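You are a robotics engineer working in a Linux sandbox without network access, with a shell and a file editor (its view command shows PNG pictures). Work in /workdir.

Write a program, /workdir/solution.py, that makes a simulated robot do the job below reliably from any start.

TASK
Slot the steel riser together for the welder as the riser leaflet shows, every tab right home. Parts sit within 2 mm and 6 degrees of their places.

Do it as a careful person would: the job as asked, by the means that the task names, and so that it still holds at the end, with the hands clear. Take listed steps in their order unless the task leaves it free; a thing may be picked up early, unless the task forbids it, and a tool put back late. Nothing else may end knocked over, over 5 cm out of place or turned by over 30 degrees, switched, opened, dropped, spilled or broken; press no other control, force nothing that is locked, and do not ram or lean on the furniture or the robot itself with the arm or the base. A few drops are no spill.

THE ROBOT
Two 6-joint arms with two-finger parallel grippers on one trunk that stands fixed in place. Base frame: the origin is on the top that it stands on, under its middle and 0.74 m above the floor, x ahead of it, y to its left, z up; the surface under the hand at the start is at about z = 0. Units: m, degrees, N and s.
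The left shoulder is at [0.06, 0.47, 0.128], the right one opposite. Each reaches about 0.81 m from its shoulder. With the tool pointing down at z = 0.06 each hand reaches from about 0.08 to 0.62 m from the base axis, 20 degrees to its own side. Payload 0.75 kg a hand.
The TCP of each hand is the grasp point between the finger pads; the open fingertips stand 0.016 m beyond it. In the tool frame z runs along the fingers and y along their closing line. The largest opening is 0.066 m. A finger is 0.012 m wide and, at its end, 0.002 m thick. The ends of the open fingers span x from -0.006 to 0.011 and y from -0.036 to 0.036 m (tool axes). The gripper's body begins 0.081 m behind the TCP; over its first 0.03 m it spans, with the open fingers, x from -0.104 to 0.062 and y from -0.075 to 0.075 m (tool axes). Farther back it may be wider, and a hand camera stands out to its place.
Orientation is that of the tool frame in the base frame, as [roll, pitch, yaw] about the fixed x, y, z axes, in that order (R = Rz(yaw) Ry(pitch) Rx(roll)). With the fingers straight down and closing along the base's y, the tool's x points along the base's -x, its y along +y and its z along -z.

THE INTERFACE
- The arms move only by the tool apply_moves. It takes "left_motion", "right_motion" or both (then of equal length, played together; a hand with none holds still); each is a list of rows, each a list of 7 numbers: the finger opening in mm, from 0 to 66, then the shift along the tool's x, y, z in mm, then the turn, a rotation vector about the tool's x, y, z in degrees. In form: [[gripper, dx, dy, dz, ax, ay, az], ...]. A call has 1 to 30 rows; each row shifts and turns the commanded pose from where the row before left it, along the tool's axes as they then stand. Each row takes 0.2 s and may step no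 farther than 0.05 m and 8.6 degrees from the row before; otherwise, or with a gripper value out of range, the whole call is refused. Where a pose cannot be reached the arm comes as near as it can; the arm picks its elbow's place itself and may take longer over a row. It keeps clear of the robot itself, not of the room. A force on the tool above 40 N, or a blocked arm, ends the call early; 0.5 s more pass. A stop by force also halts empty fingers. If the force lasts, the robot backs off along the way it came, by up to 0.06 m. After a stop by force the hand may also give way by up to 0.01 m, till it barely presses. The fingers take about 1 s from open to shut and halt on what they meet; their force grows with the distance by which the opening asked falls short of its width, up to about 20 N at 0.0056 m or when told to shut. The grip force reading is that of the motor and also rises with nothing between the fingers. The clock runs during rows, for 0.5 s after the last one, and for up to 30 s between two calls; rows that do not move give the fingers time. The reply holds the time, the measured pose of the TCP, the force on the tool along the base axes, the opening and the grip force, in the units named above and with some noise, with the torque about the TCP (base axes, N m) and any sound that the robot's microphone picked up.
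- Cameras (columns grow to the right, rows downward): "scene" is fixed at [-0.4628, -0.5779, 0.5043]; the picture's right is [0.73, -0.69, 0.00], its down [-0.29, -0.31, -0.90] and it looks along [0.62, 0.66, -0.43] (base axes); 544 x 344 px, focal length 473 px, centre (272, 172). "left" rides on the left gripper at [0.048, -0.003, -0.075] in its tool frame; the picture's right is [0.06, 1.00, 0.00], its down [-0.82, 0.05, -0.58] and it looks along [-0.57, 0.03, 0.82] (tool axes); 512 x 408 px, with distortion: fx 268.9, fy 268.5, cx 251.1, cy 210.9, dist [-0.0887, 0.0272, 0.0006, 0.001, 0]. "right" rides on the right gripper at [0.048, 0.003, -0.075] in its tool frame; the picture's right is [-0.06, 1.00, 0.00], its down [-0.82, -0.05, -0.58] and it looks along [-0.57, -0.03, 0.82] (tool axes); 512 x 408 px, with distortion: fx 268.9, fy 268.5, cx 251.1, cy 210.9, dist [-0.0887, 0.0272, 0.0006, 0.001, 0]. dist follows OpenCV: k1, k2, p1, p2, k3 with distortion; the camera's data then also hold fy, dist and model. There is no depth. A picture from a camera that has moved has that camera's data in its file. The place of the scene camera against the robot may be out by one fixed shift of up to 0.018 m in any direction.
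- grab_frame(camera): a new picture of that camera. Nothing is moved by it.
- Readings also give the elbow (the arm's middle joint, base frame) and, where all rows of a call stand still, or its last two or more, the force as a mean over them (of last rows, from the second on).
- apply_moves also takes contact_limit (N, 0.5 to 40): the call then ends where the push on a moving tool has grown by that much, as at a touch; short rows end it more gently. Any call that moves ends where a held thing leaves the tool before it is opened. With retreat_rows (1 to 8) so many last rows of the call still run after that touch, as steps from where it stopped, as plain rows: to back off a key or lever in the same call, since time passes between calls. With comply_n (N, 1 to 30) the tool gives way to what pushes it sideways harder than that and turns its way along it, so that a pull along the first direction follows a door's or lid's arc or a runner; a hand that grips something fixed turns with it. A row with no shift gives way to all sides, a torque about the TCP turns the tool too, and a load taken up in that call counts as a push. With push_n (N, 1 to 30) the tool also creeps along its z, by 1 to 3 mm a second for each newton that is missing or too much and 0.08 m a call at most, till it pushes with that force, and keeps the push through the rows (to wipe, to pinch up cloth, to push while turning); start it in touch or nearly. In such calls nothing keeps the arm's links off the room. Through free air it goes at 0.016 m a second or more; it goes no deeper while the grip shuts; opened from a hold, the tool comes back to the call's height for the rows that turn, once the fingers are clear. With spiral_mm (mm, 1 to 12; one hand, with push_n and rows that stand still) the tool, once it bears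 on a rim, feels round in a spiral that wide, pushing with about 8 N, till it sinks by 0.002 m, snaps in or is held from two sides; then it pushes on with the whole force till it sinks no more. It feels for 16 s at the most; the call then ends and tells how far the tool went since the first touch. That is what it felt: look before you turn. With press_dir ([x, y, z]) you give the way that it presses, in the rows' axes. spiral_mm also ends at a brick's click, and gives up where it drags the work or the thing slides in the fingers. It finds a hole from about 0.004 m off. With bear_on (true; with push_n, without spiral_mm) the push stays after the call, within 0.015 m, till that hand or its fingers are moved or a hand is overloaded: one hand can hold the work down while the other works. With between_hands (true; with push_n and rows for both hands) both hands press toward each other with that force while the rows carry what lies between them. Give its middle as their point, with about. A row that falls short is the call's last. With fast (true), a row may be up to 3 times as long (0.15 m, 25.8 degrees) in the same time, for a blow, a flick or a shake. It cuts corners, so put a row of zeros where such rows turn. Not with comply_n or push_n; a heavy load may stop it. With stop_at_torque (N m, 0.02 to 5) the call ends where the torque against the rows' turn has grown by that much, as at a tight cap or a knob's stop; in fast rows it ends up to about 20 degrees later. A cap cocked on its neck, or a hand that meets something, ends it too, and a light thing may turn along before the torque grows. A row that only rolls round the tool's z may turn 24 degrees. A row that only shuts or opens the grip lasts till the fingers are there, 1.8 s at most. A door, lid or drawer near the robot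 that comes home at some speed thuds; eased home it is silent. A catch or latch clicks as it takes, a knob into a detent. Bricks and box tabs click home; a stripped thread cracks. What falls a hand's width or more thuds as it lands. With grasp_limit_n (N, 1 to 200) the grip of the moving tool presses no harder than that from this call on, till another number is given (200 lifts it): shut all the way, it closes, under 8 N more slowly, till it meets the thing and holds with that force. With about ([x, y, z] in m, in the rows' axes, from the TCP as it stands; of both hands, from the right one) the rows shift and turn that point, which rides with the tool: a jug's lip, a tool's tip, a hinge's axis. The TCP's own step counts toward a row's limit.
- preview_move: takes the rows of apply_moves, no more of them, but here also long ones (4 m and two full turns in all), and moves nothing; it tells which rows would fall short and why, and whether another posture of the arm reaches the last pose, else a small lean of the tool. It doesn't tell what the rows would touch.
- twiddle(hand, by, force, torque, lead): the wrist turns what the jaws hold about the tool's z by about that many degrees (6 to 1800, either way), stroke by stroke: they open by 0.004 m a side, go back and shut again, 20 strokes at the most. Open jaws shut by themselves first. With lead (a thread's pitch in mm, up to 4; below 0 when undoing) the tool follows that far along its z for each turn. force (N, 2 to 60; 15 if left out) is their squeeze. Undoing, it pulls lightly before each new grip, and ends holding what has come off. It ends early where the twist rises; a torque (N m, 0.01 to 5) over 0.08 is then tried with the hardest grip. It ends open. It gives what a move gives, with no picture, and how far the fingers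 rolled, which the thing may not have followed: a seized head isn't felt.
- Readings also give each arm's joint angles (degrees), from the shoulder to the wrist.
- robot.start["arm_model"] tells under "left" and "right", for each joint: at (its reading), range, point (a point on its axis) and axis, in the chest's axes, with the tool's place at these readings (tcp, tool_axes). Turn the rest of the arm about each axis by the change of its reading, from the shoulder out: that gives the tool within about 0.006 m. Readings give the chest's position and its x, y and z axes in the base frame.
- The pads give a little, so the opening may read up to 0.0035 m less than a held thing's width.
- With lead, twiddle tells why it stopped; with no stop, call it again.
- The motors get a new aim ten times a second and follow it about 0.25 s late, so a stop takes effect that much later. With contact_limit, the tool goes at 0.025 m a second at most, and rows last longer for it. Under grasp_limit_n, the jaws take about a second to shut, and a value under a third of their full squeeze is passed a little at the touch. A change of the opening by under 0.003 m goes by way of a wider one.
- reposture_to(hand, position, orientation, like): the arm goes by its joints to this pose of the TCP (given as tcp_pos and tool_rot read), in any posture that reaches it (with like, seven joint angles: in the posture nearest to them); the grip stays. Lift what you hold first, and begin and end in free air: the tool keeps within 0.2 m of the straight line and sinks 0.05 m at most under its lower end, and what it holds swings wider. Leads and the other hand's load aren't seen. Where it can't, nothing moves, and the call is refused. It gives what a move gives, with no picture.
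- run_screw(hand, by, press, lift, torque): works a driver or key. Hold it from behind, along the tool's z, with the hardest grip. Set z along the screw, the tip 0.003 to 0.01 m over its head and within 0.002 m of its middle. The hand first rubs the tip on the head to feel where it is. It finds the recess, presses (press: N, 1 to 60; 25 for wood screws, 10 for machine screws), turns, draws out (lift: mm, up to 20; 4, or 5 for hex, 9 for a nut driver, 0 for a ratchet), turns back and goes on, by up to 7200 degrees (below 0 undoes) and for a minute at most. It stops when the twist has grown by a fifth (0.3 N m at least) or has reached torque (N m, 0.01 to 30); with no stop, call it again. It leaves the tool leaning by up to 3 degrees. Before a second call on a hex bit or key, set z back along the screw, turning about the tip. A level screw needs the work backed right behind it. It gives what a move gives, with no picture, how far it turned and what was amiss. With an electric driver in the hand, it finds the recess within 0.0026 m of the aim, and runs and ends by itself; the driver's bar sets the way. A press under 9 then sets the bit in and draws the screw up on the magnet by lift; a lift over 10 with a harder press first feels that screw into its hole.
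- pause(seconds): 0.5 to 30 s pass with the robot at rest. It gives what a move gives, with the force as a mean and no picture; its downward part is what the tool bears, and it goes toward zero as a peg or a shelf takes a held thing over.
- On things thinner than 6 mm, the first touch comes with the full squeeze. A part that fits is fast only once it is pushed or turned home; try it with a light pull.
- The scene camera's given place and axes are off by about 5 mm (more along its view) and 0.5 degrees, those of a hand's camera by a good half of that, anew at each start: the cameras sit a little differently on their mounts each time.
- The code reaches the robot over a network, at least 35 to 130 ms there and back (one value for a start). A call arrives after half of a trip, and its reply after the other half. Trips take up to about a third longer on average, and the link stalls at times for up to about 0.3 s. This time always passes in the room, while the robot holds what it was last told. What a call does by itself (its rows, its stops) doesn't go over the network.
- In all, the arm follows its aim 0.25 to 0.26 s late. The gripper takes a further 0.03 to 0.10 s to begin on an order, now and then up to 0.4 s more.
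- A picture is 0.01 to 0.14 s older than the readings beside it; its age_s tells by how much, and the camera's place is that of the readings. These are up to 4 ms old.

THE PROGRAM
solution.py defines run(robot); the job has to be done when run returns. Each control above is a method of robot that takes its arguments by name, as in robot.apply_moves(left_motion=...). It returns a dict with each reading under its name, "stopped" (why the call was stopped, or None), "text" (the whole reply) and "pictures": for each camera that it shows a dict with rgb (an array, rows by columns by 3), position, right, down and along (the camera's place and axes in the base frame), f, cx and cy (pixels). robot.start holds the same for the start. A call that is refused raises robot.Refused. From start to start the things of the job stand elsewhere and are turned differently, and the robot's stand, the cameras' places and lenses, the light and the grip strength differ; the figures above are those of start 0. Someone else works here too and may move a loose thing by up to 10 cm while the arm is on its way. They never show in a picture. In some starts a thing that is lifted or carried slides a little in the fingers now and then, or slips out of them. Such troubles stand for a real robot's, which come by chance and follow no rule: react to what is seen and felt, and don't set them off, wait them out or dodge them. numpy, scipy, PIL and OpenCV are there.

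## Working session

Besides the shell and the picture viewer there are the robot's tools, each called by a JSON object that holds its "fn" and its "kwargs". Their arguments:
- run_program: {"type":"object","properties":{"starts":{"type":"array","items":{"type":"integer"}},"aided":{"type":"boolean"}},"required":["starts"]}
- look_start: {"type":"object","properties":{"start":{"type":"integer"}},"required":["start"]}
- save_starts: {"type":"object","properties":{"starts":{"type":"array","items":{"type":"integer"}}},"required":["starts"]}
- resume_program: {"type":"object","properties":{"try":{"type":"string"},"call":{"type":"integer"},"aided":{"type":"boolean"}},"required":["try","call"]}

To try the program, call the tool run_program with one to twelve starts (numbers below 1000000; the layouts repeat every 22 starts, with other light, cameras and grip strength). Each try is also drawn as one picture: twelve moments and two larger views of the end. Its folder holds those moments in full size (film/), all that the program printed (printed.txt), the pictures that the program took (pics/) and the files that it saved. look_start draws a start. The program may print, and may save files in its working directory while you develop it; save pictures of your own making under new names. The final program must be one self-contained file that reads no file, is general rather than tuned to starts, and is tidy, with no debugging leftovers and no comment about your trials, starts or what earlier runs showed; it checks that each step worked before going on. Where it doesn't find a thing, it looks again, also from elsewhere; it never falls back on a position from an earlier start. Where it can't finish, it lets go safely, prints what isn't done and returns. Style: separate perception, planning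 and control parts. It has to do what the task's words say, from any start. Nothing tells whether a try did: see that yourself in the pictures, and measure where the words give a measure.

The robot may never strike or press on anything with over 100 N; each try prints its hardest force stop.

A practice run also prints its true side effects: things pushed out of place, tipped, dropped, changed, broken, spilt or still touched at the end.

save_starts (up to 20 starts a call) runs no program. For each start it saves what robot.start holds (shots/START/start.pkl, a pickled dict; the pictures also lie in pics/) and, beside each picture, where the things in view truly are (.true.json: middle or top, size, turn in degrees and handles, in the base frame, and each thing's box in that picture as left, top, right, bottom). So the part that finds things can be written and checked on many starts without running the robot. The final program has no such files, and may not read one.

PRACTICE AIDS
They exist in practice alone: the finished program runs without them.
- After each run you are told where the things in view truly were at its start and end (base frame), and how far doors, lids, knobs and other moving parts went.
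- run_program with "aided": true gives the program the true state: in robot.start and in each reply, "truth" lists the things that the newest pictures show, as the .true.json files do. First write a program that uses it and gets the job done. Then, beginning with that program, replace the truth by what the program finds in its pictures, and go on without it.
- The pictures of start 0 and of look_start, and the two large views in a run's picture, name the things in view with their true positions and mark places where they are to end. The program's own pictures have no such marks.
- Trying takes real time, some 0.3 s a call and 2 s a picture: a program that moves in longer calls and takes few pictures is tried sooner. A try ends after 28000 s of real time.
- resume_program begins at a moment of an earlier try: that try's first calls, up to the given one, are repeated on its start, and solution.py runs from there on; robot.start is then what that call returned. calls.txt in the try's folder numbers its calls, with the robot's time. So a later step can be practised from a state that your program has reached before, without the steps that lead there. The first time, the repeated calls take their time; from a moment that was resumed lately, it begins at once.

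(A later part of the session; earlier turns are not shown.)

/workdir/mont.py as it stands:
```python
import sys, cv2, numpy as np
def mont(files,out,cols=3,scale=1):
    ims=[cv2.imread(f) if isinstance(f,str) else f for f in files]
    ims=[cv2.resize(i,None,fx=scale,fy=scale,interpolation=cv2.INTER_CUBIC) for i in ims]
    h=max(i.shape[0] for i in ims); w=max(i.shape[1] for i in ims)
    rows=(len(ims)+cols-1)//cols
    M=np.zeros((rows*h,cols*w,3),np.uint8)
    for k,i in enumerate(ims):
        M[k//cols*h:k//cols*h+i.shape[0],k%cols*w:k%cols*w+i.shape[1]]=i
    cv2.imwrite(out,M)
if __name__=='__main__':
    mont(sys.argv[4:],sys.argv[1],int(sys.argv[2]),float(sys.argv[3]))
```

```bash
cd /workdir && cat src/i_job.py
```

```text
# ======================================================================================
# Control: the job.
# ======================================================================================

# A look is a place (x, distance from the middle toward the arm's own side), a yaw toward the middle and a pitch;
# then, if not the usual ones, the camera's distance and the degrees by which the place is off its axis.
FIRST_LOOKS = ((140, 40, 90, 10, 330, 5), (140, 80, 50, 0, 330, 5), (100, 0, 110, -10, 330, 5), (200, 120, 70, 10, 330, 5))
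SURVEY_LOOKS = ((150, 250, 90, 5), (230, 160, 20, 0), (230, 310, 20, 0), (60, 290, 90, 5), (40, 160, 110, 0))
SECOND_LOOKS = ((130, 60, 60, -5), (130, 230, 20, -10), (270, 220, 70, 0), (170, 330, -20, 0), (20, 210, 150, -10))
# Looks without their place: at the bare sole plate, at where something was last seen (two rounds), at the finished work.
CALIBRATION_LOOKS = ((90, 5, 200, 5), (90, -25, 220, 10), (30, 0, 210, 15), (150, 0, 210, 15))
NEAR_LOOKS = (((90, 0), (20, -5), (150, -5), (-30, 10)), ((55, -20), (120, -20), (0, 15), (90, 20)))
LAST_LOOKS = ((65, -35, 280, 8), (115, -35, 280, 8))
# Where a hand waits (x, distance from the middle, height, yaw toward the middle).
RESTS = ((170, 260, 230, 90), (230, 360, 250, 30), (110, 300, 300, 160), (250, 420, 330, 0))
# How many steps in a row may pass without another part going home.
PATIENCE = 14


class Job:
    def __init__(self, robot):
        self.link = Link(robot)
        self.arms = self.link.arms
        self.bench = Bench()
        self.planner = Planner(self.bench, self.arms)
        self.calibration = Calibration([arm.model for arm in self.arms])
        self.surveyed = self.inspected = False

    # Getting about

    def reach(self, arm, goal):
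        """Go to a pose if there is a way."""
        arm.drift = np.eye(4)
        route = self.planner.route(arm, goal)
        if route is not None:
            arm.follow(route)
        return route is not None

    def rests(self, arm):
        poses = [hand_pose((x, y * arm.sign, z), -yaw * arm.sign) for x, y, z, yaw in RESTS]
        return [(at, q) for at, q in zip(poses, map(arm.joints_for, poses)) if q is not None]

    def park(self, *arms):
        for arm in arms:
            any(self.reach(arm, at) for at, _ in self.rests(arm))

    def go(self, arm, goal, then=()):
        """Go to a pose, with the other arm making way for it and for the poses that are to follow."""
        other, room = self.planner.other(arm), self.planner.hands(arm, [goal, *then], OPEN)
        if self.planner.keeps_off(other, other.q, room, 15) and self.reach(arm, goal):
            return
        for at, q in self.rests(other):
            if self.planner.keeps_off(other, q, room, 25) and self.planner.route(arm, goal, [q]) and self.reach(other, at) and self.reach(arm, goal):
                return
        self.planner.setbacks.append((arm, arm.joints_for(goal)))
        raise Trouble(f"the {arm.side} hand has no way to its goal")

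    def slide(self, arm, goal):
        """Go straight to a pose nearby."""
        joints = self.planner.line(arm, arm.q, goal)
        if joints is None:
            raise Trouble(f"the {arm.side} arm cannot reach far enough")
        arm.follow(joints, True)

    def withdraw(self, arm):
        """Lift the held part clear, or draw the empty fingers back."""
        if arm.held is None:
            arm.creep(arm.tool @ shift(0, 0, -18), 6)
            self.slide(arm, arm.tool @ shift(0, 0, -30))
        else:
            arm.creep(shift(0, 0, 15) @ arm.tool, 5)
            self.slide(arm, shift(0, 0, self.planner.hover_height(arm, arm.tool)) @ arm.tool)

    # Finding things

    def turn_to(self, arm, x, y, yaw, pitch, distance=290, below=12):
        """Aim a hand's camera at a place on the bench, if it can get there."""
        return self.reach(arm, aimed(arm, np.array([x, y * arm.sign, 0]), -yaw * arm.sign, pitch, distance, below))

    @staticmethod
    def looks_at(arm, point, sides):
        return [(point[0], point[1] * arm.sign, *side) for side in sides]

    def views_from(self, arm, looks):
        for look in looks:
            if self.turn_to(arm, *look):
                yield arm.picture()

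    def calibrate(self, arm, view):
        """Improve the arms' models by a view of the sole plate; whether the view shows that plate."""
        if self.bench.sole is None and not self.bench.find_sole(view):
            return False
        earlier = sum(record[0] is arm.model for record in self.calibration.records)
        fit = register(view, [self.bench.sole], [], (75, 24, 15, 9)[min(earlier, 3)])
        share, count = fit.agreement()
        if share < 0.45 or count < 100:
            return False
        self.calibration.add(arm.model, arm.q, inv(self.bench.sole.pose) @ view.pose, fit.doubt(view))
        self.calibration.solve(self.bench.sole)
        return True

    def survey(self):
        """Calibrate both arms on the sole plate, and find everything on the bench."""
        for arm in self.arms:
            self.slide(arm, shift(-60, 0, 20) @ arm.tool)
            self.park(arm)
        shots = []
        for arm in self.arms:
            first = next((view for view in self.views_from(arm, FIRST_LOOKS) if self.calibrate(arm, view)), None)
            if first is None:
                raise Impasse(f"the {arm.side} hand's camera does not find the sole plate")
            shots.append((arm, arm.q, first))
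            for view in self.views_from(arm, self.looks_at(arm, self.bench.sole.pose[:3, 3], CALIBRATION_LOOKS)):
                self.calibrate(arm, view)
            for view in self.views_from(arm, SURVEY_LOOKS):
                self.calibrate(arm, view)
                shots.append((arm, arm.q, view))
            self.park(arm)
        for arm, q, view in shots:
            view.pose = arm.model.camera(q)[0]
        self.bench.take_stock([view for _, _, view in shots])
        self.surveyed = True

    def tour(self, looks):
        """Views from some looks for each arm, as far as the free hands can get there."""
        views = []
        for arm, own in zip(self.arms, looks):
            if own and arm.held is None:
                self.park(self.planner.other(arm))
                views += self.views_from(arm, own)
        return views

    def search(self):
        """Look for all that is missing: round where it was last seen, then all over the bench."""
        centre, rounds = self.bench.last_seen, [(None, [looks] * 2) for looks in (SECOND_LOOKS, SURVEY_LOOKS)]
        if centre is not None:
            rounds[:0] = [(centre, [self.looks_at(arm, centre, sides) * int(arm.sign * centre[1] > -100) for arm in self.arms]) for sides in NEAR_LOOKS]
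        for centre, looks in rounds:
            views = [] if self.bench.complete() else self.tour(looks)
            if views:
                self.bench.take_stock(views, centre)
        self.bench.last_seen, self.bench.searched = None, True

    def look(self, arms, base, part, hints=()):
        """Measure a part and what holds it, and the hands against them."""
        views, bodies = [arm.picture() for arm in arms], self.bench.bodies()
        pads = None if arms[0].held is None else inv(arms[0].grip) @ PADS
        before = [body.pose for body in bodies]
        for body, share in zip((base, part), self.bench.examine(views, base, part, pads, hints)):
            if share < 0.45:
                set_poses(bodies, before)
                raise Astray(body)
        for arm, view in zip(arms, views):
            arm.seen_from(view)

    def inspect(self):
        """Look the work over twice with both hands, and count as lost any part that is amiss both times."""
        findings = []
        for side in LAST_LOOKS:
            arms = [arm for arm in self.arms if self.turn_to(arm, *self.looks_at(arm, self.bench.sole.pose[:3, 3], [side])[0])]
            findings.append(self.bench.amiss([arm.picture() for arm in arms]) if arms else [])
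        for part in findings[0]:
            if part in findings[1]:
                self.bench.lose(part)
        self.inspected = self.bench.next_kind() is None

    # Moving parts

    def pick(self, plan):
        arm, part, grasp = plan.arm, plan.part, plan.grasp
        part.pose = part.pose @ turn("z", plan.spin)
        tool = part.pose @ grasp.tool
        arm.opening = grasp.opening
        self.go(arm, tool @ shift(0, 0, -Planner.LOOK_BACK), [tool, shift(0, 0, 50) @ tool])
        for back, step, tolerance in ((grasp.stand_off(part.kind) + 10, 12, 1.5), (0, 5, 0.8)):
            self.look([arm], part.base or part, part, [part.pose] * (part.base is self.bench.sole))
            arm.creep(part.pose @ grasp.tool @ shift(0, 0, -back), step, tolerance)
        if np.hypot(*arm.miss(part.pose @ grasp.tool)[:2]) > 3.5:
            raise Trouble(f"the {arm.side} hand does not get to the {part.name}")
        arm.take(part, grasp)
        self.withdraw(arm)

    def seated(self, plan):
        return self.bench.place_of(plan.part.kind, plan.base, plan.seat) @ turn("z", plan.turn)

    def over_seat(self, plan, height, inward=0.0):
        """The tool pose that holds the part at some height over its seat."""
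        at = self.seated(plan)
        aside = inward * unit(plan.base.pose[:3, 3] - at[:3, 3]) if plan.base is self.bench.sole else 0
        return pose(height * UP + aside) @ at @ inv(plan.arm.grip)

    def bring_over(self, plan):
        plan.arm.drift, kind = np.eye(4), plan.part.kind
        low = self.over_seat(plan, 0, kind.inward)
        self.go(plan.arm, shift(0, 0, self.planner.hover_height(plan.arm, low, kind.gates[0] + 22)) @ low, [low])

    def watch(self, plan, hints=()):
        """Measure the part against the work from both hands; how high it is over its seat."""
        self.look([plan.arm, self.planner.other(plan.arm)], plan.base, plan.part, hints)
        return self.bench.off_seat(plan.part, plan.base, plan.seat)[1]

    def lower(self, plan, height, feeling):
        """Lower the part to a height over its seat, if need be feeling for the way in; whether it got there."""
        arm, hints = plan.arm, [self.seated(plan)] * (height < 0)
        for _ in range(3):
            arm.sink(self.over_seat(plan, height), 2.6 if height < 0 else 3.0)
            above = self.watch(plan, hints)
            arm.ease()
            if above < max(height + 4, 2.5):
                return True
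            if min(abs(above - gate) for gate in plan.part.kind.gates) < 3:
                if not feeling:
                    break
                feeling = False
                arm.feel()
                self.watch(plan, hints)
        return False

    def insert(self, plan, feeling):
        """Bring the held part down into its seat, lining it up over each gate; whether it got home."""
        arm, kind = plan.arm, plan.part.kind
        arm.creep(self.over_seat(plan, kind.gates[0] + 14, kind.inward), 7, 2.5)
        self.watch(plan)
        for gate in kind.gates:
            if not self.lower(plan, gate + 3.5, feeling):
                return False
            for _ in range(2):
                aside, _, angle = arm.miss(self.over_seat(plan, 0))
                if aside > 1.3 or angle > 1.5:
                    arm.creep(self.over_seat(plan, gate + 3), 3, 0.7)
                    self.watch(plan)
        return self.lower(plan, -1.5, feeling)

    def let_go(self, plan):
        plan.part.base = None if plan.base is TABLE else plan.base
        plan.arm.release()
        self.withdraw(plan.arm)

    def set_down(self, plan):
        """Lower the held part till the table bears it."""
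        self.bring_over(plan)
        plan.arm.creep(self.over_seat(plan, 12), 7, 2.5)
        plan.arm.sink(self.over_seat(plan, 3))
        plan.arm.sink(self.over_seat(plan, -4), 2.0, 3.5)
        plan.arm.ease()
        self.let_go(plan)
        plan.part.pose = self.seated(plan)

    def place(self, plan):
        """Put the held part into its seat under the other hand's eye, and check that it stays home."""
        part, watcher = plan.part, self.planner.other(plan.arm)
        watcher.opening = OPEN
        self.bring_over(plan)
        if not any(self.reach(watcher, post) for margin in (20, 10) for post in self.planner.posts(plan, margin)[:12]):
            raise Trouble("the other hand finds no place to watch from")
        self.watch(plan)
        if not any(self.insert(plan, feeling) for feeling in (False, True)):
            raise Trouble(f"the {part.name} does not go home")
        self.let_go(plan)
        self.watch(plan, [self.seated(plan)])
        if not self.bench.is_home(part, plan.base, plan.seat):
            raise Trouble(f"the {part.name} is not home")
        if plan.base is self.bench.sole:
            part.seat = plan.seat
            self.planner.setbacks.clear()

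    def carry_out(self, plan):
        if plan.arm.held is None:
            self.pick(plan)
        (self.set_down if plan.base is TABLE else self.place)(plan)

    # The course of the job

    def advance(self):
        """Take the next step that the job needs."""
        bench, kind = self.bench, self.bench.next_kind()
        if not self.surveyed:
            self.survey()
        elif not (bench.complete() or bench.searched):
            self.search()
        elif bench.astray:
            raise Impasse(f"the {bench.astray[0].name} is not to be found")
        elif kind is None:
            self.inspect()
        elif not bench.spare(kind):
            raise Impasse(f"no {kind.name} is to be found")
        else:
            plan = self.planner.next_step(kind)
            if plan is None:
                raise Impasse(f"no {kind.name} can be brought to its seat")
            self.carry_out(plan)

    def regroup(self, trouble):
        """After a step that failed: see what the hands still hold, learn from it, and take them clear."""
        self.link.act("pause", seconds=1.0)
        slipped = [arm for arm in self.arms if arm.let_slip()]
        if not slipped:
            self.planner.setbacks += [(arm, arm.q) for arm in self.arms]
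            if isinstance(trouble, Astray) and all(arm.held is not trouble.body for arm in self.arms):
                self.bench.lose(trouble.body)
        for arm in slipped:
            self.bench.lose(arm.held)
            arm.held = None
        for arm in self.arms:
            arm.fumbles += 1
            with contextlib.suppress(Trouble):
                arm.ease()
                if arm.tool[2, 3] < Planner.CRUISE:
                    self.withdraw(arm)

    def attempt(self, step, *arguments):
        try:
            step(*arguments)
        except Trouble as trouble:
            self.regroup(trouble)

    def wind_up(self):
        """Put down whatever is still held, take the hands clear, and tell what is not done."""
        for arm, planning in itertools.product(self.arms, (self.planner.to_rack, self.planner.lay_aside, self.planner.lay_aside)):
            plan = arm.held and planning(arm.held)
            if plan:
                self.attempt(self.carry_out, plan)
        for arm in self.arms:
            self.attempt(self.park, arm)
        undone = [kind.name for kind in LEAFLET_ORDER for _ in self.bench.empty_seats(kind)]
        print(f"Not fitted: {', '.join(undone)}." if undone else "All parts of the riser are home.")

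    def run(self):
        most, idle = 0, 0
        try:
            while not self.inspected:
                self.attempt(self.advance)
                home = sum(part.seat is not None for part in self.bench.parts)
                most, idle = max(most, home), 0 if home > most else idle + 1
                if idle > PATIENCE:
                    raise Impasse("too many steps in a row have failed")
        except Impasse as impasse:
            print(f"Giving up: {impasse}.")
        finally:
            self.wind_up()


def run(robot):
    Job(robot).run()
```

```bash
cd /workdir && cat exlib4.py t2.py t3.py tools2.py showlook.py
```

```text
import pickle,time,traceback,sys
np.set_printoptions(precision=1,suppress=True,linewidth=200)
LOG=[];MOVES=[];LOOKS=[];OUT=open('ex.txt','w');T0=time.time();CUR={}
def P(*a): print(*a,file=OUT,flush=True)
RGB=open('rgb.bin','wb')
def stash(p):
    RGB.write(np.ascontiguousarray(p['rgb'],np.uint8).tobytes()); RGB.flush(); return dict(p,rgb=len(LOG))
def tw(T):
    t=to_twist(T); return '('+' '.join(f'{v:.1f}' for v in t[:3])+' | '+' '.join(f'{v:.1f}' for v in t[3:]/DEG)+')'
def now(): return f"[{CUR['job'].link.reading['time']:.0f}s #{CUR.get('calls',0)}]"
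class Spy:
    def __init__(s,robot): s.robot=robot; s.start=robot.start; s.Refused=robot.Refused
    def __getattr__(s,name):
        f=getattr(s.robot,name)
        def call(**k):
            r=f(**k); CUR['calls']=CUR.get('calls',0)+1
            if name=='preview_move': return r
            CUR['reply']=r
            if r.get('stopped') or 'out of reach' in r.get('text',''): P('STOP',now(),name,r.get('stopped'),[l for l in r['text'].split('\n') if ':' not in l[:26] or 'reach' in l])
            if 'sound' in r.get('text','').lower(): P('SOUND',now(),[l for l in r['text'].split('\n') if 'sound' in l.lower()])
            return r
        return call
def wrap_method(cls,name):
    def deco(f):
        old=getattr(cls,name); setattr(cls,name,lambda *a,**k:f(old,*a,**k))
    return deco
@wrap_method(Arm,'picture')
def _(old,self):
    v=old(self); r=CUR['reply']; v.index=len(LOG)
    LOG.append(dict(tag=CUR.get('tag',''),side=self.side,pic=stash(r['pictures'][self.side]),pose=v.pose.copy(),tools={a.side:a.tool for a in self.link.arms},widths={a.side:a.width for a in self.link.arms},
       seat=self.model.seat,q={a.side:a.q for a in self.link.arms},truth=r.get('truth'),time=self.link.reading['time'],late=gap(View(r['pictures'][self.side]).pose,self.chain.forward(self.q)@self.model.mount)))
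    return v
@wrap_method(Arm,'send')
def _(old,self,aims,*o):
    a0,q0=self.aim.copy(),self.q.copy()
    try: return old(self,aims,*o)
    finally: MOVES.append(dict(side=self.side,a0=a0,q0=q0,aims=np.array(aims),q=self.q.copy(),load=self.load,t=self.link.reading['time'],f=self.value('ft_force'),w=self.width,tag=CUR.get('tag',''),by=sys._getframe(2).f_code.co_name,goal=CUR.pop('goal',None),tool=self.tool,call=CUR.get('calls')))
@wrap_method(Arm,'nudge')
def _(old,self,tool,*a,**k):
    CUR['goal']=self.joints_for(tool,self.q); old(self,tool,*a,**k); e=apply(self.tool,self.tip)-apply(tool,self.tip)
    CUR.setdefault('trace',[]).append(f"{e[0]:.1f},{e[1]:.1f},{e[2]:.1f}/{gap(self.tool,tool)[1]:.1f}")
@wrap_method(Arm,'creep')
def _(old,self,*a,**k):
    CUR['trace']=[]
    try: return old(self,*a,**k)
    finally: P('    creep',' '.join(CUR['trace']))
@wrap_method(Arm,'sink')
def _(old,self,tool,*a,**k):
    n=len(MOVES); f0=np.array(self.value('ft_force')); tip=self.tip; r=None
    try: r=old(self,tool,*a,**k); return r
    finally: P('    sink',self.unstrained is not None,' '.join("%.1f,%.1f,%.1f"%tuple(apply(m['tool'],tip)-apply(tool,tip))+f"f{m['f'][2]-f0[2]:.0f}" for m in MOVES[n:]))
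@wrap_method(Arm,'take')
def _(old,self,part,grasp):
    try: old(self,part,grasp)
    finally: P('  take',now(),f'width {self.width:.1f}',self.held and tw(self.grip@grasp.tool))
def state(b): return [(x.name,x.pose.copy(),getattr(getattr(x,'base',None),'name',None),getattr(x,'seat',None)) for x in b.bodies()]
@wrap_method(Bench,'examine')
def _(old,self,views,base,part,pads=None,hints=(),*a,**k):
    B=self.bodies(); rec=dict(views=[v.index for v in views],poses=[v.pose.copy() for v in views],state=state(self),base=B.index(base),loose=B.index(part),pads=pads,hints=hints,tag=CUR.get('tag',''))
    plan=CUR.get('plan'); p0=part.pose.copy(); t=time.process_time()
    CUR['fits']=0; fit=old(self,views,base,part,pads,hints,*a,**k); rec['after']=state(self); rec['poses_after']=[v.pose.copy() for v in views]; LOOKS.append(rec)
    s='%.2f %.2f h%d cam '%(*fit,CUR['fits'])+' '.join('%.1f'%gap(v.pose,p)[0] for v,p in zip(views,rec['poses']))
    if pads is not None: s+=' slip '+tw(inv(pads)@inv(inv(rec['poses'][0])@p0)@inv(views[0].pose)@part.pose@pads)
    s+=' seat '+tw(inv(plan.base.pose@plan.seat@turn('z',plan.turn))@part.pose) if len(views)>1 and plan and part is plan.part else ' moved '+tw(inv(p0)@part.pose)
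    P(f'  look {len(LOOKS)-1} {now()}',s,f'cpu {time.process_time()-t:.1f}'); return fit
STOCKS=[]
@wrap_method(Bench,'take_stock')
def _(old,self,views,centre=None):
    B=self.bodies(); t=time.process_time(); STOCKS.append(dict(views=[v.index for v in views],poses=[v.pose.copy() for v in views],state=state(self),centre=centre,astray=[b.name for b in self.astray]))
    old(self,views,centre); STOCKS[-1]['after']=state(self)
    P('STOCK',len(STOCKS)-1,now(),len(views),'views',centre,'found',[(b.name[-6:],b.pose[:3,3].round().tolist(),round(lean(b.pose)),getattr(b,'seat',None) is not None) for b in self.bodies() if b not in B],'missing',[k.name for k in self.missing()],f'cpu {time.process_time()-t:.0f}')
@wrap_method(Bench,'amiss')
def _(old,self,views):
    r=old(self,views); P('AMISS',now(),len(views),[p.name for p in r]); return r
@wrap_method(Job,'search')
def _(old,self): CUR['tag']='search'; snapshot(); return old(self)
@wrap_method(Job,'inspect')
def _(old,self): CUR['tag']='inspect'; snapshot(); return old(self)
@wrap_method(Job,'set_down')
def _(old,self,plan): CUR['plan']=plan; CUR['tag']='set down'; snapshot(); P('SETDOWN',now(),plan.seat[:3,3],lean(plan.seat)); return old(self,plan)
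@wrap_method(Arm,'feel')
def _(old,self): old(self); P('FEEL',now(),[l for l in CUR['reply']['text'].split('\n') if ':' not in l[:26]])
@wrap_method(Bench,'refit')
def _(old,self,*a,**k): CUR['fits']=CUR.get('fits',0)+1; return old(self,*a,**k)
@wrap_method(Job,'pick')
def _(old,self,plan):
    snapshot(); CUR['plan']=plan; CUR['tag']='pick '+plan.part.name; P('PICK',now(),plan.part.name,plan.arm.side,plan.part.pose[:3,3],'seat',plan.base.name,plan.seat[:3,3],f'lean {lean(plan.part.pose@turn("z",plan.spin)@plan.grasp.tool@DOWN):.0f} width {plan.grasp.width} price {plan.price:.0f}')
    return old(self,plan)
@wrap_method(Job,'place')
def _(old,self,plan,*a,**k):
    CUR['plan']=plan; CUR['tag']='place '+plan.part.name; snapshot(); P('PLACE',now()); r=old(self,plan,*a,**k); P('HOME',now(),plan.part.name,np.array(self.bench.off_seat(plan.part,plan.base,plan.seat))); return r
@wrap_method(Job,'survey')
def _(old,self):
    CUR['tag']='survey'; old(self)
    CUR['errors']=[a.model.errors.copy() for a in self.arms]
SNAPS={}
def snapshot():
    job=CUR['job']; B=job.bench.bodies()
    SNAPS[CUR.get('calls',0)]=dict(state=state(job.bench),last_seen=job.bench.last_seen,reading={k:v for k,v in job.link.reading.items() if k!='pictures'},arms=[dict({k:copy.deepcopy(getattr(a,k)) for k in ('q','aim','band','way','lead','opening','grip','drift','fumbles','unstrained')},grasp=a.grasp and dataclasses.asdict(a.grasp),held=B.index(a.held) if a.held in B else None,errors=a.model.errors.copy()) for a in job.arms])
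_init=Trouble.__init__
def _noisy(self,*a):
    _init(self,*a); P('TROUBLE',now(),*a); snapshot()
Trouble.__init__=_noisy
def bench_of(state):
    b=Bench(); named={}; KINDS={k.name:k for k in LEAFLET_ORDER}
    for name,at,base,seat in state:
        if name in KINDS:
            p=Part(KINDS[name],at.copy(),named.get(base)); b.parts.append(p)
            if seat is not None: p.seat=min(p.kind.seats,key=lambda s:np.abs(s-seat).sum())
        elif name in RACKS: named[name]=b.racks[name]=Body(name,RACKS[name][0],at.copy())
        elif name=='sole plate': named[name]=b.sole=Body(name,SOLE,at.copy())
        else: b.leaflet=Body(name,LEAFLET,at.copy())
    return b
def restore(robot,folder,call):
    D=pickle.load(open(f'/workdir/runs/{folder}/log.pkl','rb')); snap=D['snaps'][call]; spy=Spy(robot); spy.start=D['start']
    CUR['job']=job=Job(spy); CUR['calls']=call; CUR['errors']=D['errors']; CUR['start']=D['start']
    job.bench.__dict__.update(bench_of(snap['state']).__dict__); B=job.bench.bodies()
    for a,s in zip(job.arms,snap['arms']):
        a.model.errors=s['errors'].copy()
        for k in ('q','aim','band','way','lead','opening','grip','drift'): setattr(a,k,s[k])
        a.held=None if s['held'] is None else B[s['held']]
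        a.fumbles=s.get('fumbles',0); a.unstrained=s.get('unstrained')
        a.grasp=Grasp(**s['grasp']) if s.get('grasp') else a.held and Grasp(inv(a.grip),a.held.kind.width,min(a.held.kind.width+11,OPEN),0)
    job.bench.last_seen=snap.get('last_seen')
    job.link.reading=snap['reading']; P('RESUMED',folder,call,[np.array(robot.start[a.side+'_tcp_pos'])*1000-np.array(a.value('tcp_pos'))*1000 for a in job.arms])
    job.surveyed=True
    return job
RESUME=None
def trial(job): job.run()
def run(robot):
    CUR['job']=job=restore(robot,*RESUME) if RESUME else Job(Spy(robot))
    try: trial(job)
    except Impasse as e: P('IMPASSE',e)
    except Exception: P(traceback.format_exc()); print('CRASH',traceback.format_exc()[-300:])
    finally:
        P('END',now(),f'real {time.time()-T0:.0f}')
        pickle.dump(dict(pics=LOG,moves=MOVES,looks=LOOKS,stocks=STOCKS,snaps=SNAPS,start=CUR.get('start') or dict(robot.start),errors=CUR.get('errors')),open('log.pkl','wb'))

RESUME=('026_start16',561)
def trial(job):
    def show(tag): P(tag,[((a.aim-a.q)/DEG).round(2).tolist() for a in job.arms],[a.value('tcp_pos') for a in job.arms],[a.width for a in job.arms])
    show('start')
    job.link.act('pause',seconds=1); show('paused')
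    for a in job.arms:
        job.link.act('apply_moves',**{a.motion:[[a.opening,0,0,0,0,0,0]]*3}); show('zero '+a.side)
    job.regroup(Trouble('resumed')); show('regrouped')
    job.run()

DROPS={}
def rng():
    if 'rng' not in CUR: CUR['rng']=np.random.default_rng(int(abs(CUR['job'].link.robot.start['pictures']['left']['f'])*1e4)+SEED)
    return CUR['rng']
SEED=0; CHANCE={'short bush':0.3,'gusset':0.3,'cheek plate':0.3,'cross web':0.3,'top plate':0.5,'tall boss':0.5,'brass pilot':0.5}
@wrap_method(Arm,'follow')
def _(old,self,joints,gently=False):
    if self.held is not None and not gently:
        key=(self.held.name,len(CUR['job'].bench.empty_seats(self.held.kind)))
        if key not in DROPS:
            DROPS[key]=rng().random()<CHANCE[key[0]]
            if DROPS[key]:
                cut=int(rng().integers(0,4)) if rng().random()<0.6 else int(rng().integers(0,max(len(joints)-2,1)))
                if cut: old(self,joints[:cut])
                P('DROP',now(),self.held.name,cut,len(joints),self.held.pose[:3,3])
                self.opening=min(self.grasp.width+8,OPEN); old(self,joints[cut:cut+2]); self.set_fingers(0.0)
                raise Trouble('not dropped')
    return old(self,joints,gently)
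@wrap_method(Job,'tour')
def _(old,self,looks):
    v=old(self,looks)
    T={}
    for w in v:
        for t in LOG[w.index]['truth'] or []: T[(t['name'],tuple(t['centre']))]=t
    known=[apply(b.pose,np.mean(b.shape.bounds,0)) for b in self.bench.parts]
    P('TRUTH',[(t['name'],(np.array(t['centre'])*1000).round().tolist(),t.get('tilt'),t['yaw']) for t in T.values() if t['name'].split()[-1] in('bush','gusset','plate','web','boss','pilot') and 'sole' not in t['name'] and min(np.linalg.norm(np.array(t['centre'])*1000-k) for k in known)>8])
    return v
from tools import *
loadsrc(globals(),'h')
def start_of(k): return pickle.load(open(f'/workdir/shots/{k}/start.pkl','rb'))
def truth_of(k):
    import json
    out={}
    for f in glob.glob(f'/workdir/shots/{k}/pics/*.true.json'):
        for t in json.load(open(f))['things']: out[(t['name'],tuple(t['centre']))]=t
    return list(out.values())
class FakeRobot:
    def __init__(s,k): s.start=start_of(k)
def draw_hulls(im,v,body,col=(0,0,255)):
    for h in body.shape.hulls:
        px=v.project(apply(body.pose,h.corners)); cv2.polylines(im,[cv2.convexHull(np.round(px).astype(np.int32))],True,col)
class Replay:
    """Rebuilds views from a log."""
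    def __init__(s,run):
        D=pickle.load(open(run+'/log.pkl','rb')); s.pics=D['pics']; s.moves=D['moves']; s.start=D['start']; s.D=D
        if os.path.exists(run+'/rgb.bin'):
            mm=np.memmap(run+'/rgb.bin',np.uint8,'r').reshape(-1,408,512,3)
            for l in s.pics: l['pic']['rgb']=mm[l['pic']['rgb']]
        s.link=Link(s); s.arms={a.side:a for a in s.link.arms}
    def view(s,i,logged=False):
        l=s.pics[i]; v=View(l['pic']); v.index=i
        for side,a in s.arms.items(): a.q=l['q'][side]
        tools=l['tools'] if logged else {k:a.tool for k,a in s.arms.items()}
        v.pose=l['pose'].copy() if logged else tools[l['side']]@s.arms[l['side']].model.seat
        for side in s.arms: v.screen_off((fingers if side==l['side'] else whole_hand)(round(max(l['widths'][side],0))),tools[side])
        return v
KINDS={k.name:k for k in LEAFLET_ORDER}
def bench_of(state):
    b=Bench(); named={}
    for name,at,base,seat in state:
        if name in KINDS:
            p=Part(KINDS[name],at.copy(),named.get(base)); b.parts.append(p)
            if seat is not None: p.seat=min(p.kind.seats,key=lambda s:np.abs(s-seat).sum())
        elif name in RACKS: named[name]=b.racks[name]=Body(name,RACKS[name][0],at.copy())
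        elif name=='sole plate': named[name]=b.sole=Body(name,SOLE,at.copy())
        else: b.leaflet=Body(name,LEAFLET,at.copy())
    return b
def look_of(R,i,after=False):
    rec=R.D['looks'][i]; b=bench_of(rec['after' if after else 'state']); B=b.bodies(); views=[]
    for k,p0,p1 in zip(rec['views'],rec['poses'],rec['poses_after']):
        v=R.view(k,True); l=R.pics[k]
        for side in R.arms: v.blank((fingers if side==l['side'] else whole_hand)(round(max(l['widths'][side],0))),l['tools'][side])
        v.pose=(p1 if after else p0).copy(); views.append(v)
    return b,views,B[rec['base']],B[rec['base'] if rec['loose'] is None else rec['loose']],rec['pads']
def overlay(v,b,focus,zoom=4,half=60,bodies=None,plain=False):
    c=v.project(apply(focus.pose,np.array([[0,0,getattr(getattr(focus,'kind',None),'height',0)/3.]])))[0]
    M=np.array([[zoom,0,-(c[0]-half)*zoom],[0,zoom,-(c[1]-half)*zoom]])
    im=cv2.warpAffine((255*(v.rgb[...,::-1]/255.)**0.7).astype(np.uint8),M,(2*half*zoom,)*2,flags=cv2.INTER_CUBIC)
    if not plain:
      for body in bodies or [focus]:
        s=Sighting(v,body,[FIXTURES,*b.bodies()])
        for p in s.px: cv2.circle(im,tuple(np.round(M@[*p,1]).astype(int).tolist()),1,(0,0,255) if body is focus else (0,255,0),-1)
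    return cv2.rotate(im,cv2.ROTATE_180)
from tools2 import *
R=Replay(sys.argv[1]); ims=[]; half=int(os.environ.get('HALF',55)); zoom=int(os.environ.get('ZOOM',3))
for i in map(int,sys.argv[2].split(',')):
    b,views,base,loose,pads=look_of(R,i,True)
    for v in views:
        ims+=[overlay(v,b,loose or base,zoom,half,plain=True),overlay(v,b,loose or base,zoom,half,list(dict.fromkeys([*b.group(base),loose or base])))]
mont(ims,'v/a.png',4,1)
```

```bash
cd /workdir && for s in 0 3 13 18; do echo "=== $s"; grep -E '^(HOME|TROUBLE|STOP|END|STOCK|DROP|SETDOWN|FEEL|AMISS|PICK)' runs/031_start$s/ex.txt | cut -c1-230 | tail -22; done
```

```text
=== 0
HOME [677s #596] cross web [0.4 0.4 0.2]
PICK [677s #596] top plate right [ 196.2 -157.3   17.3] seat sole plate [ 0.  0. 60.] lean 2 width 56 price 7
HOME [733s #649] top plate [0.4 0.4 0.6]
PICK [733s #649] tall boss right [ 319.1 -308.2    8.1] seat sole plate [ 0.  0. 68.] lean 0 width 30 price 10
DROP [756s #666] tall boss 0 23 [ 318.6 -309.2   44.8]
TROUBLE [759s #668] a part has left the fingers
STOCK 3 [789s #683] 4 views [ 320.  -309.1   96.9] found [] missing ['tall boss'] cpu 4
STOCK 4 [809s #692] 4 views [ 320.  -309.1   96.9] found [] missing ['tall boss'] cpu 2
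STOCK 5 [844s #714] 10 views None found [('l boss', [320.0, -310.0, 8.0], 1, False)] missing [] cpu 7
PICK [844s #714] tall boss right [ 320.  -310.2    8. ] seat sole plate [ 0.  0. 68.] lean 1 width 30 price 10
STOP [873s #733] apply_moves stopped in row 21 (right hand): the held thing left the tool; the commanded pose is now the measured one ["right joints allow a turn about the tool's z of: [170.0, -180.0]", 'stopped in row 21 (right h
TROUBLE [878s #733] the right arm was stopped: stopped in row 21 (right hand): the held thing left the tool; the commanded pose is now the measured one
STOCK 6 [916s #752] 8 views [160.1   9.9 141.7] found [] missing ['tall boss'] cpu 6
STOCK 7 [946s #766] 6 views [160.1   9.9 141.7] found [] missing ['tall boss'] cpu 6
STOCK 8 [986s #788] 10 views None found [('l boss', [266.0, -402.0, 8.0], 0, False)] missing [] cpu 6
PICK [995s #790] tall boss right [ 266.  -401.6    7.7] seat sole plate [ 0.  0. 68.] lean 0 width 30 price 10
TROUBLE [999s #792] the tall boss is not where it was
STOCK 9 [1021s #806] 4 views [ 266.  -401.6   13.7] found [] missing ['tall boss'] cpu 5
STOCK 10 [1040s #815] 4 views [ 266.  -401.6   13.7] found [] missing ['tall boss'] cpu 7
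STOCK 11 [1080s #837] 10 views None found [] missing ['tall boss'] cpu 8
STOCK 12 [1111s #859] 10 views None found [] missing ['tall boss'] cpu 7
END [1121s #861] real 1602
=== 3
HOME [186s #155] short bush [0.3 0.5 0.6]
PICK [186s #155] gusset right [ 121.  -166.8   16.3] seat sole plate [  0. -36.   0.] lean 0 width 6 price 5
HOME [240s #211] gusset [0.3 0.8 0.3]
PICK [240s #211] gusset right [ 117.7 -121.1   16.5] seat sole plate [ 0. 36.  0.] lean 1 width 6 price 7
HOME [289s #264] gusset [0.6 0.5 0.3]
PICK [291s #267] cheek plate left [188.7 338.9  16.7] seat sole plate [ 0. 17.  0.] lean 0 width 6 price 10
DROP [312s #287] cheek plate 2 20 [189.8 337.9  93.3]
TROUBLE [314s #289] a part has left the fingers
STOCK 1 [333s #299] 4 views [189.8 339.1 146.8] found [(' plate', [190.0, 338.0, 15.0], 2, False)] missing [] cpu 10
PICK [344s #302] cheek plate left [189.6 337.6  15.2] seat sole plate [  0. -17.   0.] lean 2 width 6 price 10
HOME [396s #358] cheek plate [0.6 0.3 0.1]
PICK [396s #358] cheek plate left [185.2 294.4  16.6] seat sole plate [ 0. 17.  0.] lean 1 width 6 price 10
DROP [413s #376] cheek plate 2 19 [184.6 295.8  93.3]
TROUBLE [415s #378] a part has left the fingers
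STOCK 2 [438s #392] 4 views [183.8 293.5 146.9] found [(' plate', [249.0, 183.0, 80.0], 31, False)] missing [] cpu 12
PICK [438s #392] cheek plate left [248.9 183.4  79.9] seat sole plate [ 0. 17.  0.] lean 31 width 6 price 9
TROUBLE [454s #394] the cheek plate is not where it was
STOCK 3 [471s #404] 4 views [234.  184.7 105.1] found [] missing ['cheek plate'] cpu 14
STOCK 4 [499s #413] 4 views [234.  184.7 105.1] found [] missing ['cheek plate'] cpu 17
STOCK 5 [548s #435] 10 views None found [] missing ['cheek plate'] cpu 106
STOCK 6 [599s #457] 10 views None found [] missing ['cheek plate'] cpu 117
END [631s #459] real 1576
=== 13
TROUBLE [348s #324] a part has left the fingers
STOCK 1 [367s #334] 4 views [ 80.1 324.9 146.4] found [(' plate', [78.0, 326.0, 15.0], 1, False)] missing [] cpu 12
PICK [380s #337] cheek plate left [ 78.1 325.6  14.5] seat sole plate [  0. -17.   0.] lean 1 width 6 price 11
HOME [437s #392] cheek plate [0.5 0.7 0.2]
PICK [437s #393] cheek plate left [ 84.4 280.8  16.4] seat sole plate [ 0. 17.  0.] lean 1 width 6 price 11
DROP [456s #411] cheek plate 2 18 [ 83.6 280.7  92.5]
TROUBLE [458s #413] a part has left the fingers
STOCK 2 [482s #427] 4 views [ 85.1 280.6 146.5] found [] missing ['cheek plate'] cpu 12
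STOCK 3 [518s #437] 4 views [ 85.1 280.6 146.5] found [(' plate', [83.0, 282.0, 15.0], 1, False)] missing [] cpu 14
PICK [534s #439] cheek plate left [ 83.3 281.7  14.6] seat sole plate [ 0. 17.  0.] lean 1 width 6 price 11
HOME [590s #496] cheek plate [0.5 0.5 0.4]
PICK [590s #497] cross web left [ 97.8 189.7  16.7] seat sole plate [-30.   0.   0.] lean 0 width 6 price 12
HOME [672s #580] cross web [0.5 0.2 0.3]
PICK [672s #581] cross web left [ 91.  238.7  17.2] seat sole plate [30.  0.  0.] lean 0 width 6 price 12
HOME [747s #661] cross web [0.5 0.4 0.1]
PICK [747s #661] top plate right [ 194.2 -159.9   17.6] seat sole plate [ 0.  0. 60.] lean 2 width 56 price 7
HOME [812s #720] top plate [1.2 0.4 0.6]
PICK [816s #722] tall boss right [  56.9 -313.2    9.2] seat sole plate [ 0.  0. 68.] lean 1 width 30 price 10
DROP [838s #742] tall boss 0 13 [  56.3 -313.    43.7]
TROUBLE [841s #744] a part has left the fingers
STOCK 4 [863s #758] 4 views [  59.9 -248.4   83.8] found [('l boss', [36.0, -312.0, 16.0], 90, False)] missing [] cpu 4
END [899s #903] real 1418
=== 18
STOCK 0 [60s #46] 12 views None found [('eaflet', [314.0, -21.0, 1.0], 1, False), ('e rack', [139.0, 280.0, -0.0], 0, False), ('h rack', [131.0, -176.0, 0.0], 0, False), (' plate', [156.0, 346.0, 16.0], 0, False), (' plate', [145.
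PICK [91s #60] short bush left [248.4  68.3   9.9] seat sole plate [74.  0.  0.] lean 0 width 26 price 9
HOME [136s #108] short bush [0.2 0.3 0.7]
PICK [138s #115] short bush right [  60.6 -341.8   12.5] seat sole plate [-74.   0.   0.] lean 20 width 26 price 15
HOME [192s #169] short bush [0.2 1.1 2. ]
PICK [192s #169] gusset right [ 133.3 -159.9   16.3] seat sole plate [  0. -36.   0.] lean 0 width 6 price 5
HOME [242s #224] gusset [0.3 0.5 0.4]
PICK [242s #224] gusset right [ 133.  -113.7   16.6] seat sole plate [ 0. 36.  0.] lean 1 width 6 price 7
STOP [264s #244] apply_moves stopped in row 7 (right hand): the held thing left the tool; the commanded pose is now the measured one ["right joints allow a turn about the tool's z of: [260.0, -80.0]", 'stopped in row 7 (right hand
TROUBLE [267s #244] the right arm was stopped: stopped in row 7 (right hand): the held thing left the tool; the commanded pose is now the measured one
STOCK 1 [289s #258] 4 views [ 131.7 -103.7  130.8] found [('gusset', [107.0, -137.0, 14.0], 93, False)] missing [] cpu 12
END [307s #260] real 614
```

```bash
cd /workdir && for s in 0 1 2 3 4 5 9 13 14 15 17 18; do echo "=== $s: $(grep -c ^DROP runs/031_start$s/ex.txt) injected; real: $(grep '^STOP' runs/031_start$s/ex.txt | cut -c1-110)"; done; grep -E '^TRUTH' runs/031_start0/ex.txt | tail -8 | cut -c1-300; grep -E '^TRUTH' runs/031_start3/ex.txt | cut -c1-300;  cat tools.py; cat n25.py
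```

```text
=== 0: 2 injected; real: STOP [331s #277] apply_moves stopped in row 1 (left hand): the held thing left the tool; the commanded pose is
STOP [873s #733] apply_moves stopped in row 21 (right hand): the held thing left the tool; the commanded pose 
=== 1: 3 injected; real: STOP [992s #834] apply_moves stopped in row 7 (right hand): the held thing left the tool; the commanded pose i
=== 2: 3 injected; real: STOP [159s #115] apply_moves stopped in row 1 (left hand): the held thing left the tool; the commanded pose is
STOP [254s #186] apply_moves None ["left hand out of reach, approached as far as the arm can: row 1 (row 1: th
STOP [255s #187] apply_moves None ["left hand out of reach, approached as far as the arm can: row 1 (row 1: th
STOP [258s #190] apply_moves None ["left hand out of reach, approached as far as the arm can: row 1 (row 1: th
STOP [259s #191] apply_moves None ["left hand out of reach, approached as far as the arm can: row 1 (row 1: th
STOP [260s #192] apply_moves None ["left hand out of reach, approached as far as the arm can: row 1 (row 1: th
=== 3: 2 injected; real: 
=== 4: 3 injected; real: 
=== 5: 3 injected; real: 
=== 9: 3 injected; real: 
=== 13: 3 injected; real: 
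=== 14: 3 injected; real: STOP [673s #576] apply_moves stopped in row 1 (left hand): the held thing left the tool; the commanded pose is
=== 15: 3 injected; real: 
=== 17: 3 injected; real: 
=== 18: 0 injected; real: STOP [264s #244] apply_moves stopped in row 7 (right hand): the held thing left the tool; the commanded pose i
TRUTH [('tall boss', [317.0, -313.0, 14.0], 0, 167.0)]
TRUTH [('tall boss', [275.0, -96.0, 15.0], 90, -21.0), ('brass pilot', [288.0, -122.0, 9.0], 90, -14.0)]
TRUTH [('tall boss', [275.0, -96.0, 15.0], 90, -21.0), ('brass pilot', [288.0, -122.0, 9.0], 90, -14.0)]
TRUTH [('tall boss', [275.0, -96.0, 15.0], 90, -21.0), ('brass pilot', [288.0, -122.0, 9.0], 90, -14.0)]
TRUTH [('tall boss', [275.0, -96.0, 15.0], 90, -21.0), ('brass pilot', [288.0, -122.0, 9.0], 90, -14.0)]
TRUTH [('tall boss', [275.0, -96.0, 15.0], 90, -21.0), ('brass pilot', [288.0, -122.0, 9.0], 90, -14.0)]
TRUTH [('tall boss', [275.0, -96.0, 15.0], 90, -21.0), ('brass pilot', [288.0, -122.0, 9.0], 90, -14.0)]
TRUTH [('tall boss', [275.0, -96.0, 15.0], 90, -21.0), ('brass pilot', [288.0, -122.0, 9.0], 90, -14.0)]
TRUTH [('cheek plate', [190.0, 338.0, 46.0], 0, -8.0)]
TRUTH [('cheek plate', [181.0, 267.0, 44.0], 43, -6.0)]
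TRUTH [('cheek plate', [181.0, 267.0, 44.0], 43, -6.0)]
TRUTH [('cheek plate', [181.0, 267.0, 44.0], 43, -6.0)]
TRUTH [('cheek plate', [181.0, 267.0, 44.0], 43, -6.0)]
TRUTH [('cheek plate', [181.0, 267.0, 44.0], 43, -6.0)]
import os
import pickle,sys,glob,os
import numpy as np, cv2
from mont import mont
np.set_printoptions(precision=2,suppress=True,linewidth=170)
def loadsrc(g,upto='zzz'):
    for f in sorted(glob.glob('/workdir/src/*.py')):
        if os.path.basename(f)[0]<=upto: exec(compile(open(f).read(),f,'exec'),g)
def overlay(view,sights,scale=3,crop=None,gain=1.4,rot=False):
    im=cv2.resize(np.clip(view.rgb[...,::-1]*gain,0,255).astype(np.uint8),None,fx=scale,fy=scale,interpolation=cv2.INTER_CUBIC)
    allp=[]
    for s in sights:
        if s.view is not view or not len(s): continue
        if not hasattr(s,'found'): s.measure(2)
        e,sup,local=s.residuals(0.9)
        px=(view.pixels(local)+0.5)*scale-0.5; allp.append(px)
        for p,u in zip(px,sup):
            cv2.circle(im,(int(round(p[0]*4)),int(round(p[1]*4))),4 if scale>=2 else 2,(0,255,0) if u>0.4 else (0,0,255),-1,shift=2)
    if crop=='auto' and allp:
        a=np.concatenate(allp); lo=np.maximum(a.min(0)-30,0).astype(int); hi=(a.max(0)+30).astype(int)
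        im=im[lo[1]:hi[1],lo[0]:hi[0]]
    elif crop is not None and crop!='auto': im=im[crop[1]*scale:crop[3]*scale,crop[0]*scale:crop[2]*scale]
    return cv2.rotate(im,cv2.ROTATE_180) if rot else im
def rectify(view,T,xr,yr,res=0.1):
    xs=np.arange(xr[0],xr[1],res); ys=np.arange(yr[1],yr[0],-res)
    X,Y=np.meshgrid(xs,ys); P=np.stack([X,Y,0*X],-1).reshape(-1,3)
    px=view.project(P@T[:3,:3].T+T[:3,3]).reshape(*X.shape,2).astype(np.float32)
    return cv2.remap(view.rgb,px,None,cv2.INTER_CUBIC)
def gridimg(im,xr,yr,res,gain=1.4,every=10):
    im=np.clip(im[...,::-1]*gain,0,255).astype(np.uint8).copy()
    for x in range(int(np.ceil(xr[0]/every))*every,int(xr[1])+1,every):
        u=int(round((x-xr[0])/res)); cv2.putText(im,str(x),(u-8,12),0,0.4,(255,255,0))
        for y in range(int(np.ceil(yr[0]/every))*every,int(yr[1])+1,every):
            v=int(round((yr[1]-y)/res)); cv2.drawMarker(im,(u,v),(255,255,0),0,7)
    for y in range(int(np.ceil(yr[0]/every))*every,int(yr[1])+1,every):
        cv2.putText(im,str(y),(2,int(round((yr[1]-y)/res))+4),0,0.4,(255,255,0))
    return im
def darkmask(view):
    g=cv2.GaussianBlur(view.rgb.max(2),(0,0),1)
    m=np.zeros(g.shape,np.uint8)
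    for poly in ([(0,185),(170,143),(175,175),(90,408),(0,408)],[(512,185),(322,143),(318,175),(400,408),(512,408)]): cv2.fillPoly(m,[np.array(poly)],1)
    view.clear=m==0
from tools2 import *
ims=[]
for run in sys.argv[2:]:
    R=Replay(run); side=sys.argv[1]; a=R.arms[side]
    im=np.full((240,1800,3),255,np.uint8)
    for z in range(-20,41,10): cv2.line(im,(0,160-4*z),(1800,160-4*z),(200,200,200) if z else (0,0,0))
    M=[m for m in R.moves if m['side']==side]
    for k,m in enumerate(M):
        A,Q=a.chain.forward(m['aims'][-1]),a.chain.forward(m['q']); d=(A[:3,3]-Q[:3,3])
        x=int(k*4.2)+5
        if m['by']=='ease': cv2.line(im,(x,0),(x,240),(0,200,255))
        if m['by']=='set_fingers': cv2.line(im,(x,0),(x,240),(220,220,220))
        for v,c in zip(d,((0,0,255),(0,160,0),(255,0,0))): cv2.circle(im,(x,int(160-4*v)),3 if m['by']=='follow' else 1,c,-1)
    cv2.putText(im,run,(5,15),0,0.5,(0,0,0)); ims.append(im)
cv2.imwrite('v/a.png',np.vstack(ims))
```

```bash
cd /workdir && for r in runs/0[12]*_start* runs/03*_start*; do if [ -f $r/ex.txt ]; then grep -H -E 'held thing left|has left the fingers' $r/ex.txt | grep -E 'TROUBLE' | cut -c1-150; fi; done | grep -v 031_ ; python n25.py right runs/031_start1 2>&1 | tail -12
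```

```text
runs/021_start1/ex.txt:TROUBLE [579s #566] the right arm was stopped: stopped in row 9 (right hand): the held thing left the tool; the commanded pose 
runs/026_start16/ex.txt:TROUBLE [596s #561] the left arm was stopped: stopped in row 2 (right hand): the held thing left the tool; the commanded pose 
runs/030_start23/ex.txt:TROUBLE [634s #609] the right arm was stopped: stopped in row 7 (right hand): the held thing left the tool; the commanded pose
```

```bash
cd /workdir && cp -r src src_031 && cat src/*.py > solution.py && python -c "import solution" && wc solution.py
```

```text
  2271  14105 113837 solution.py
```

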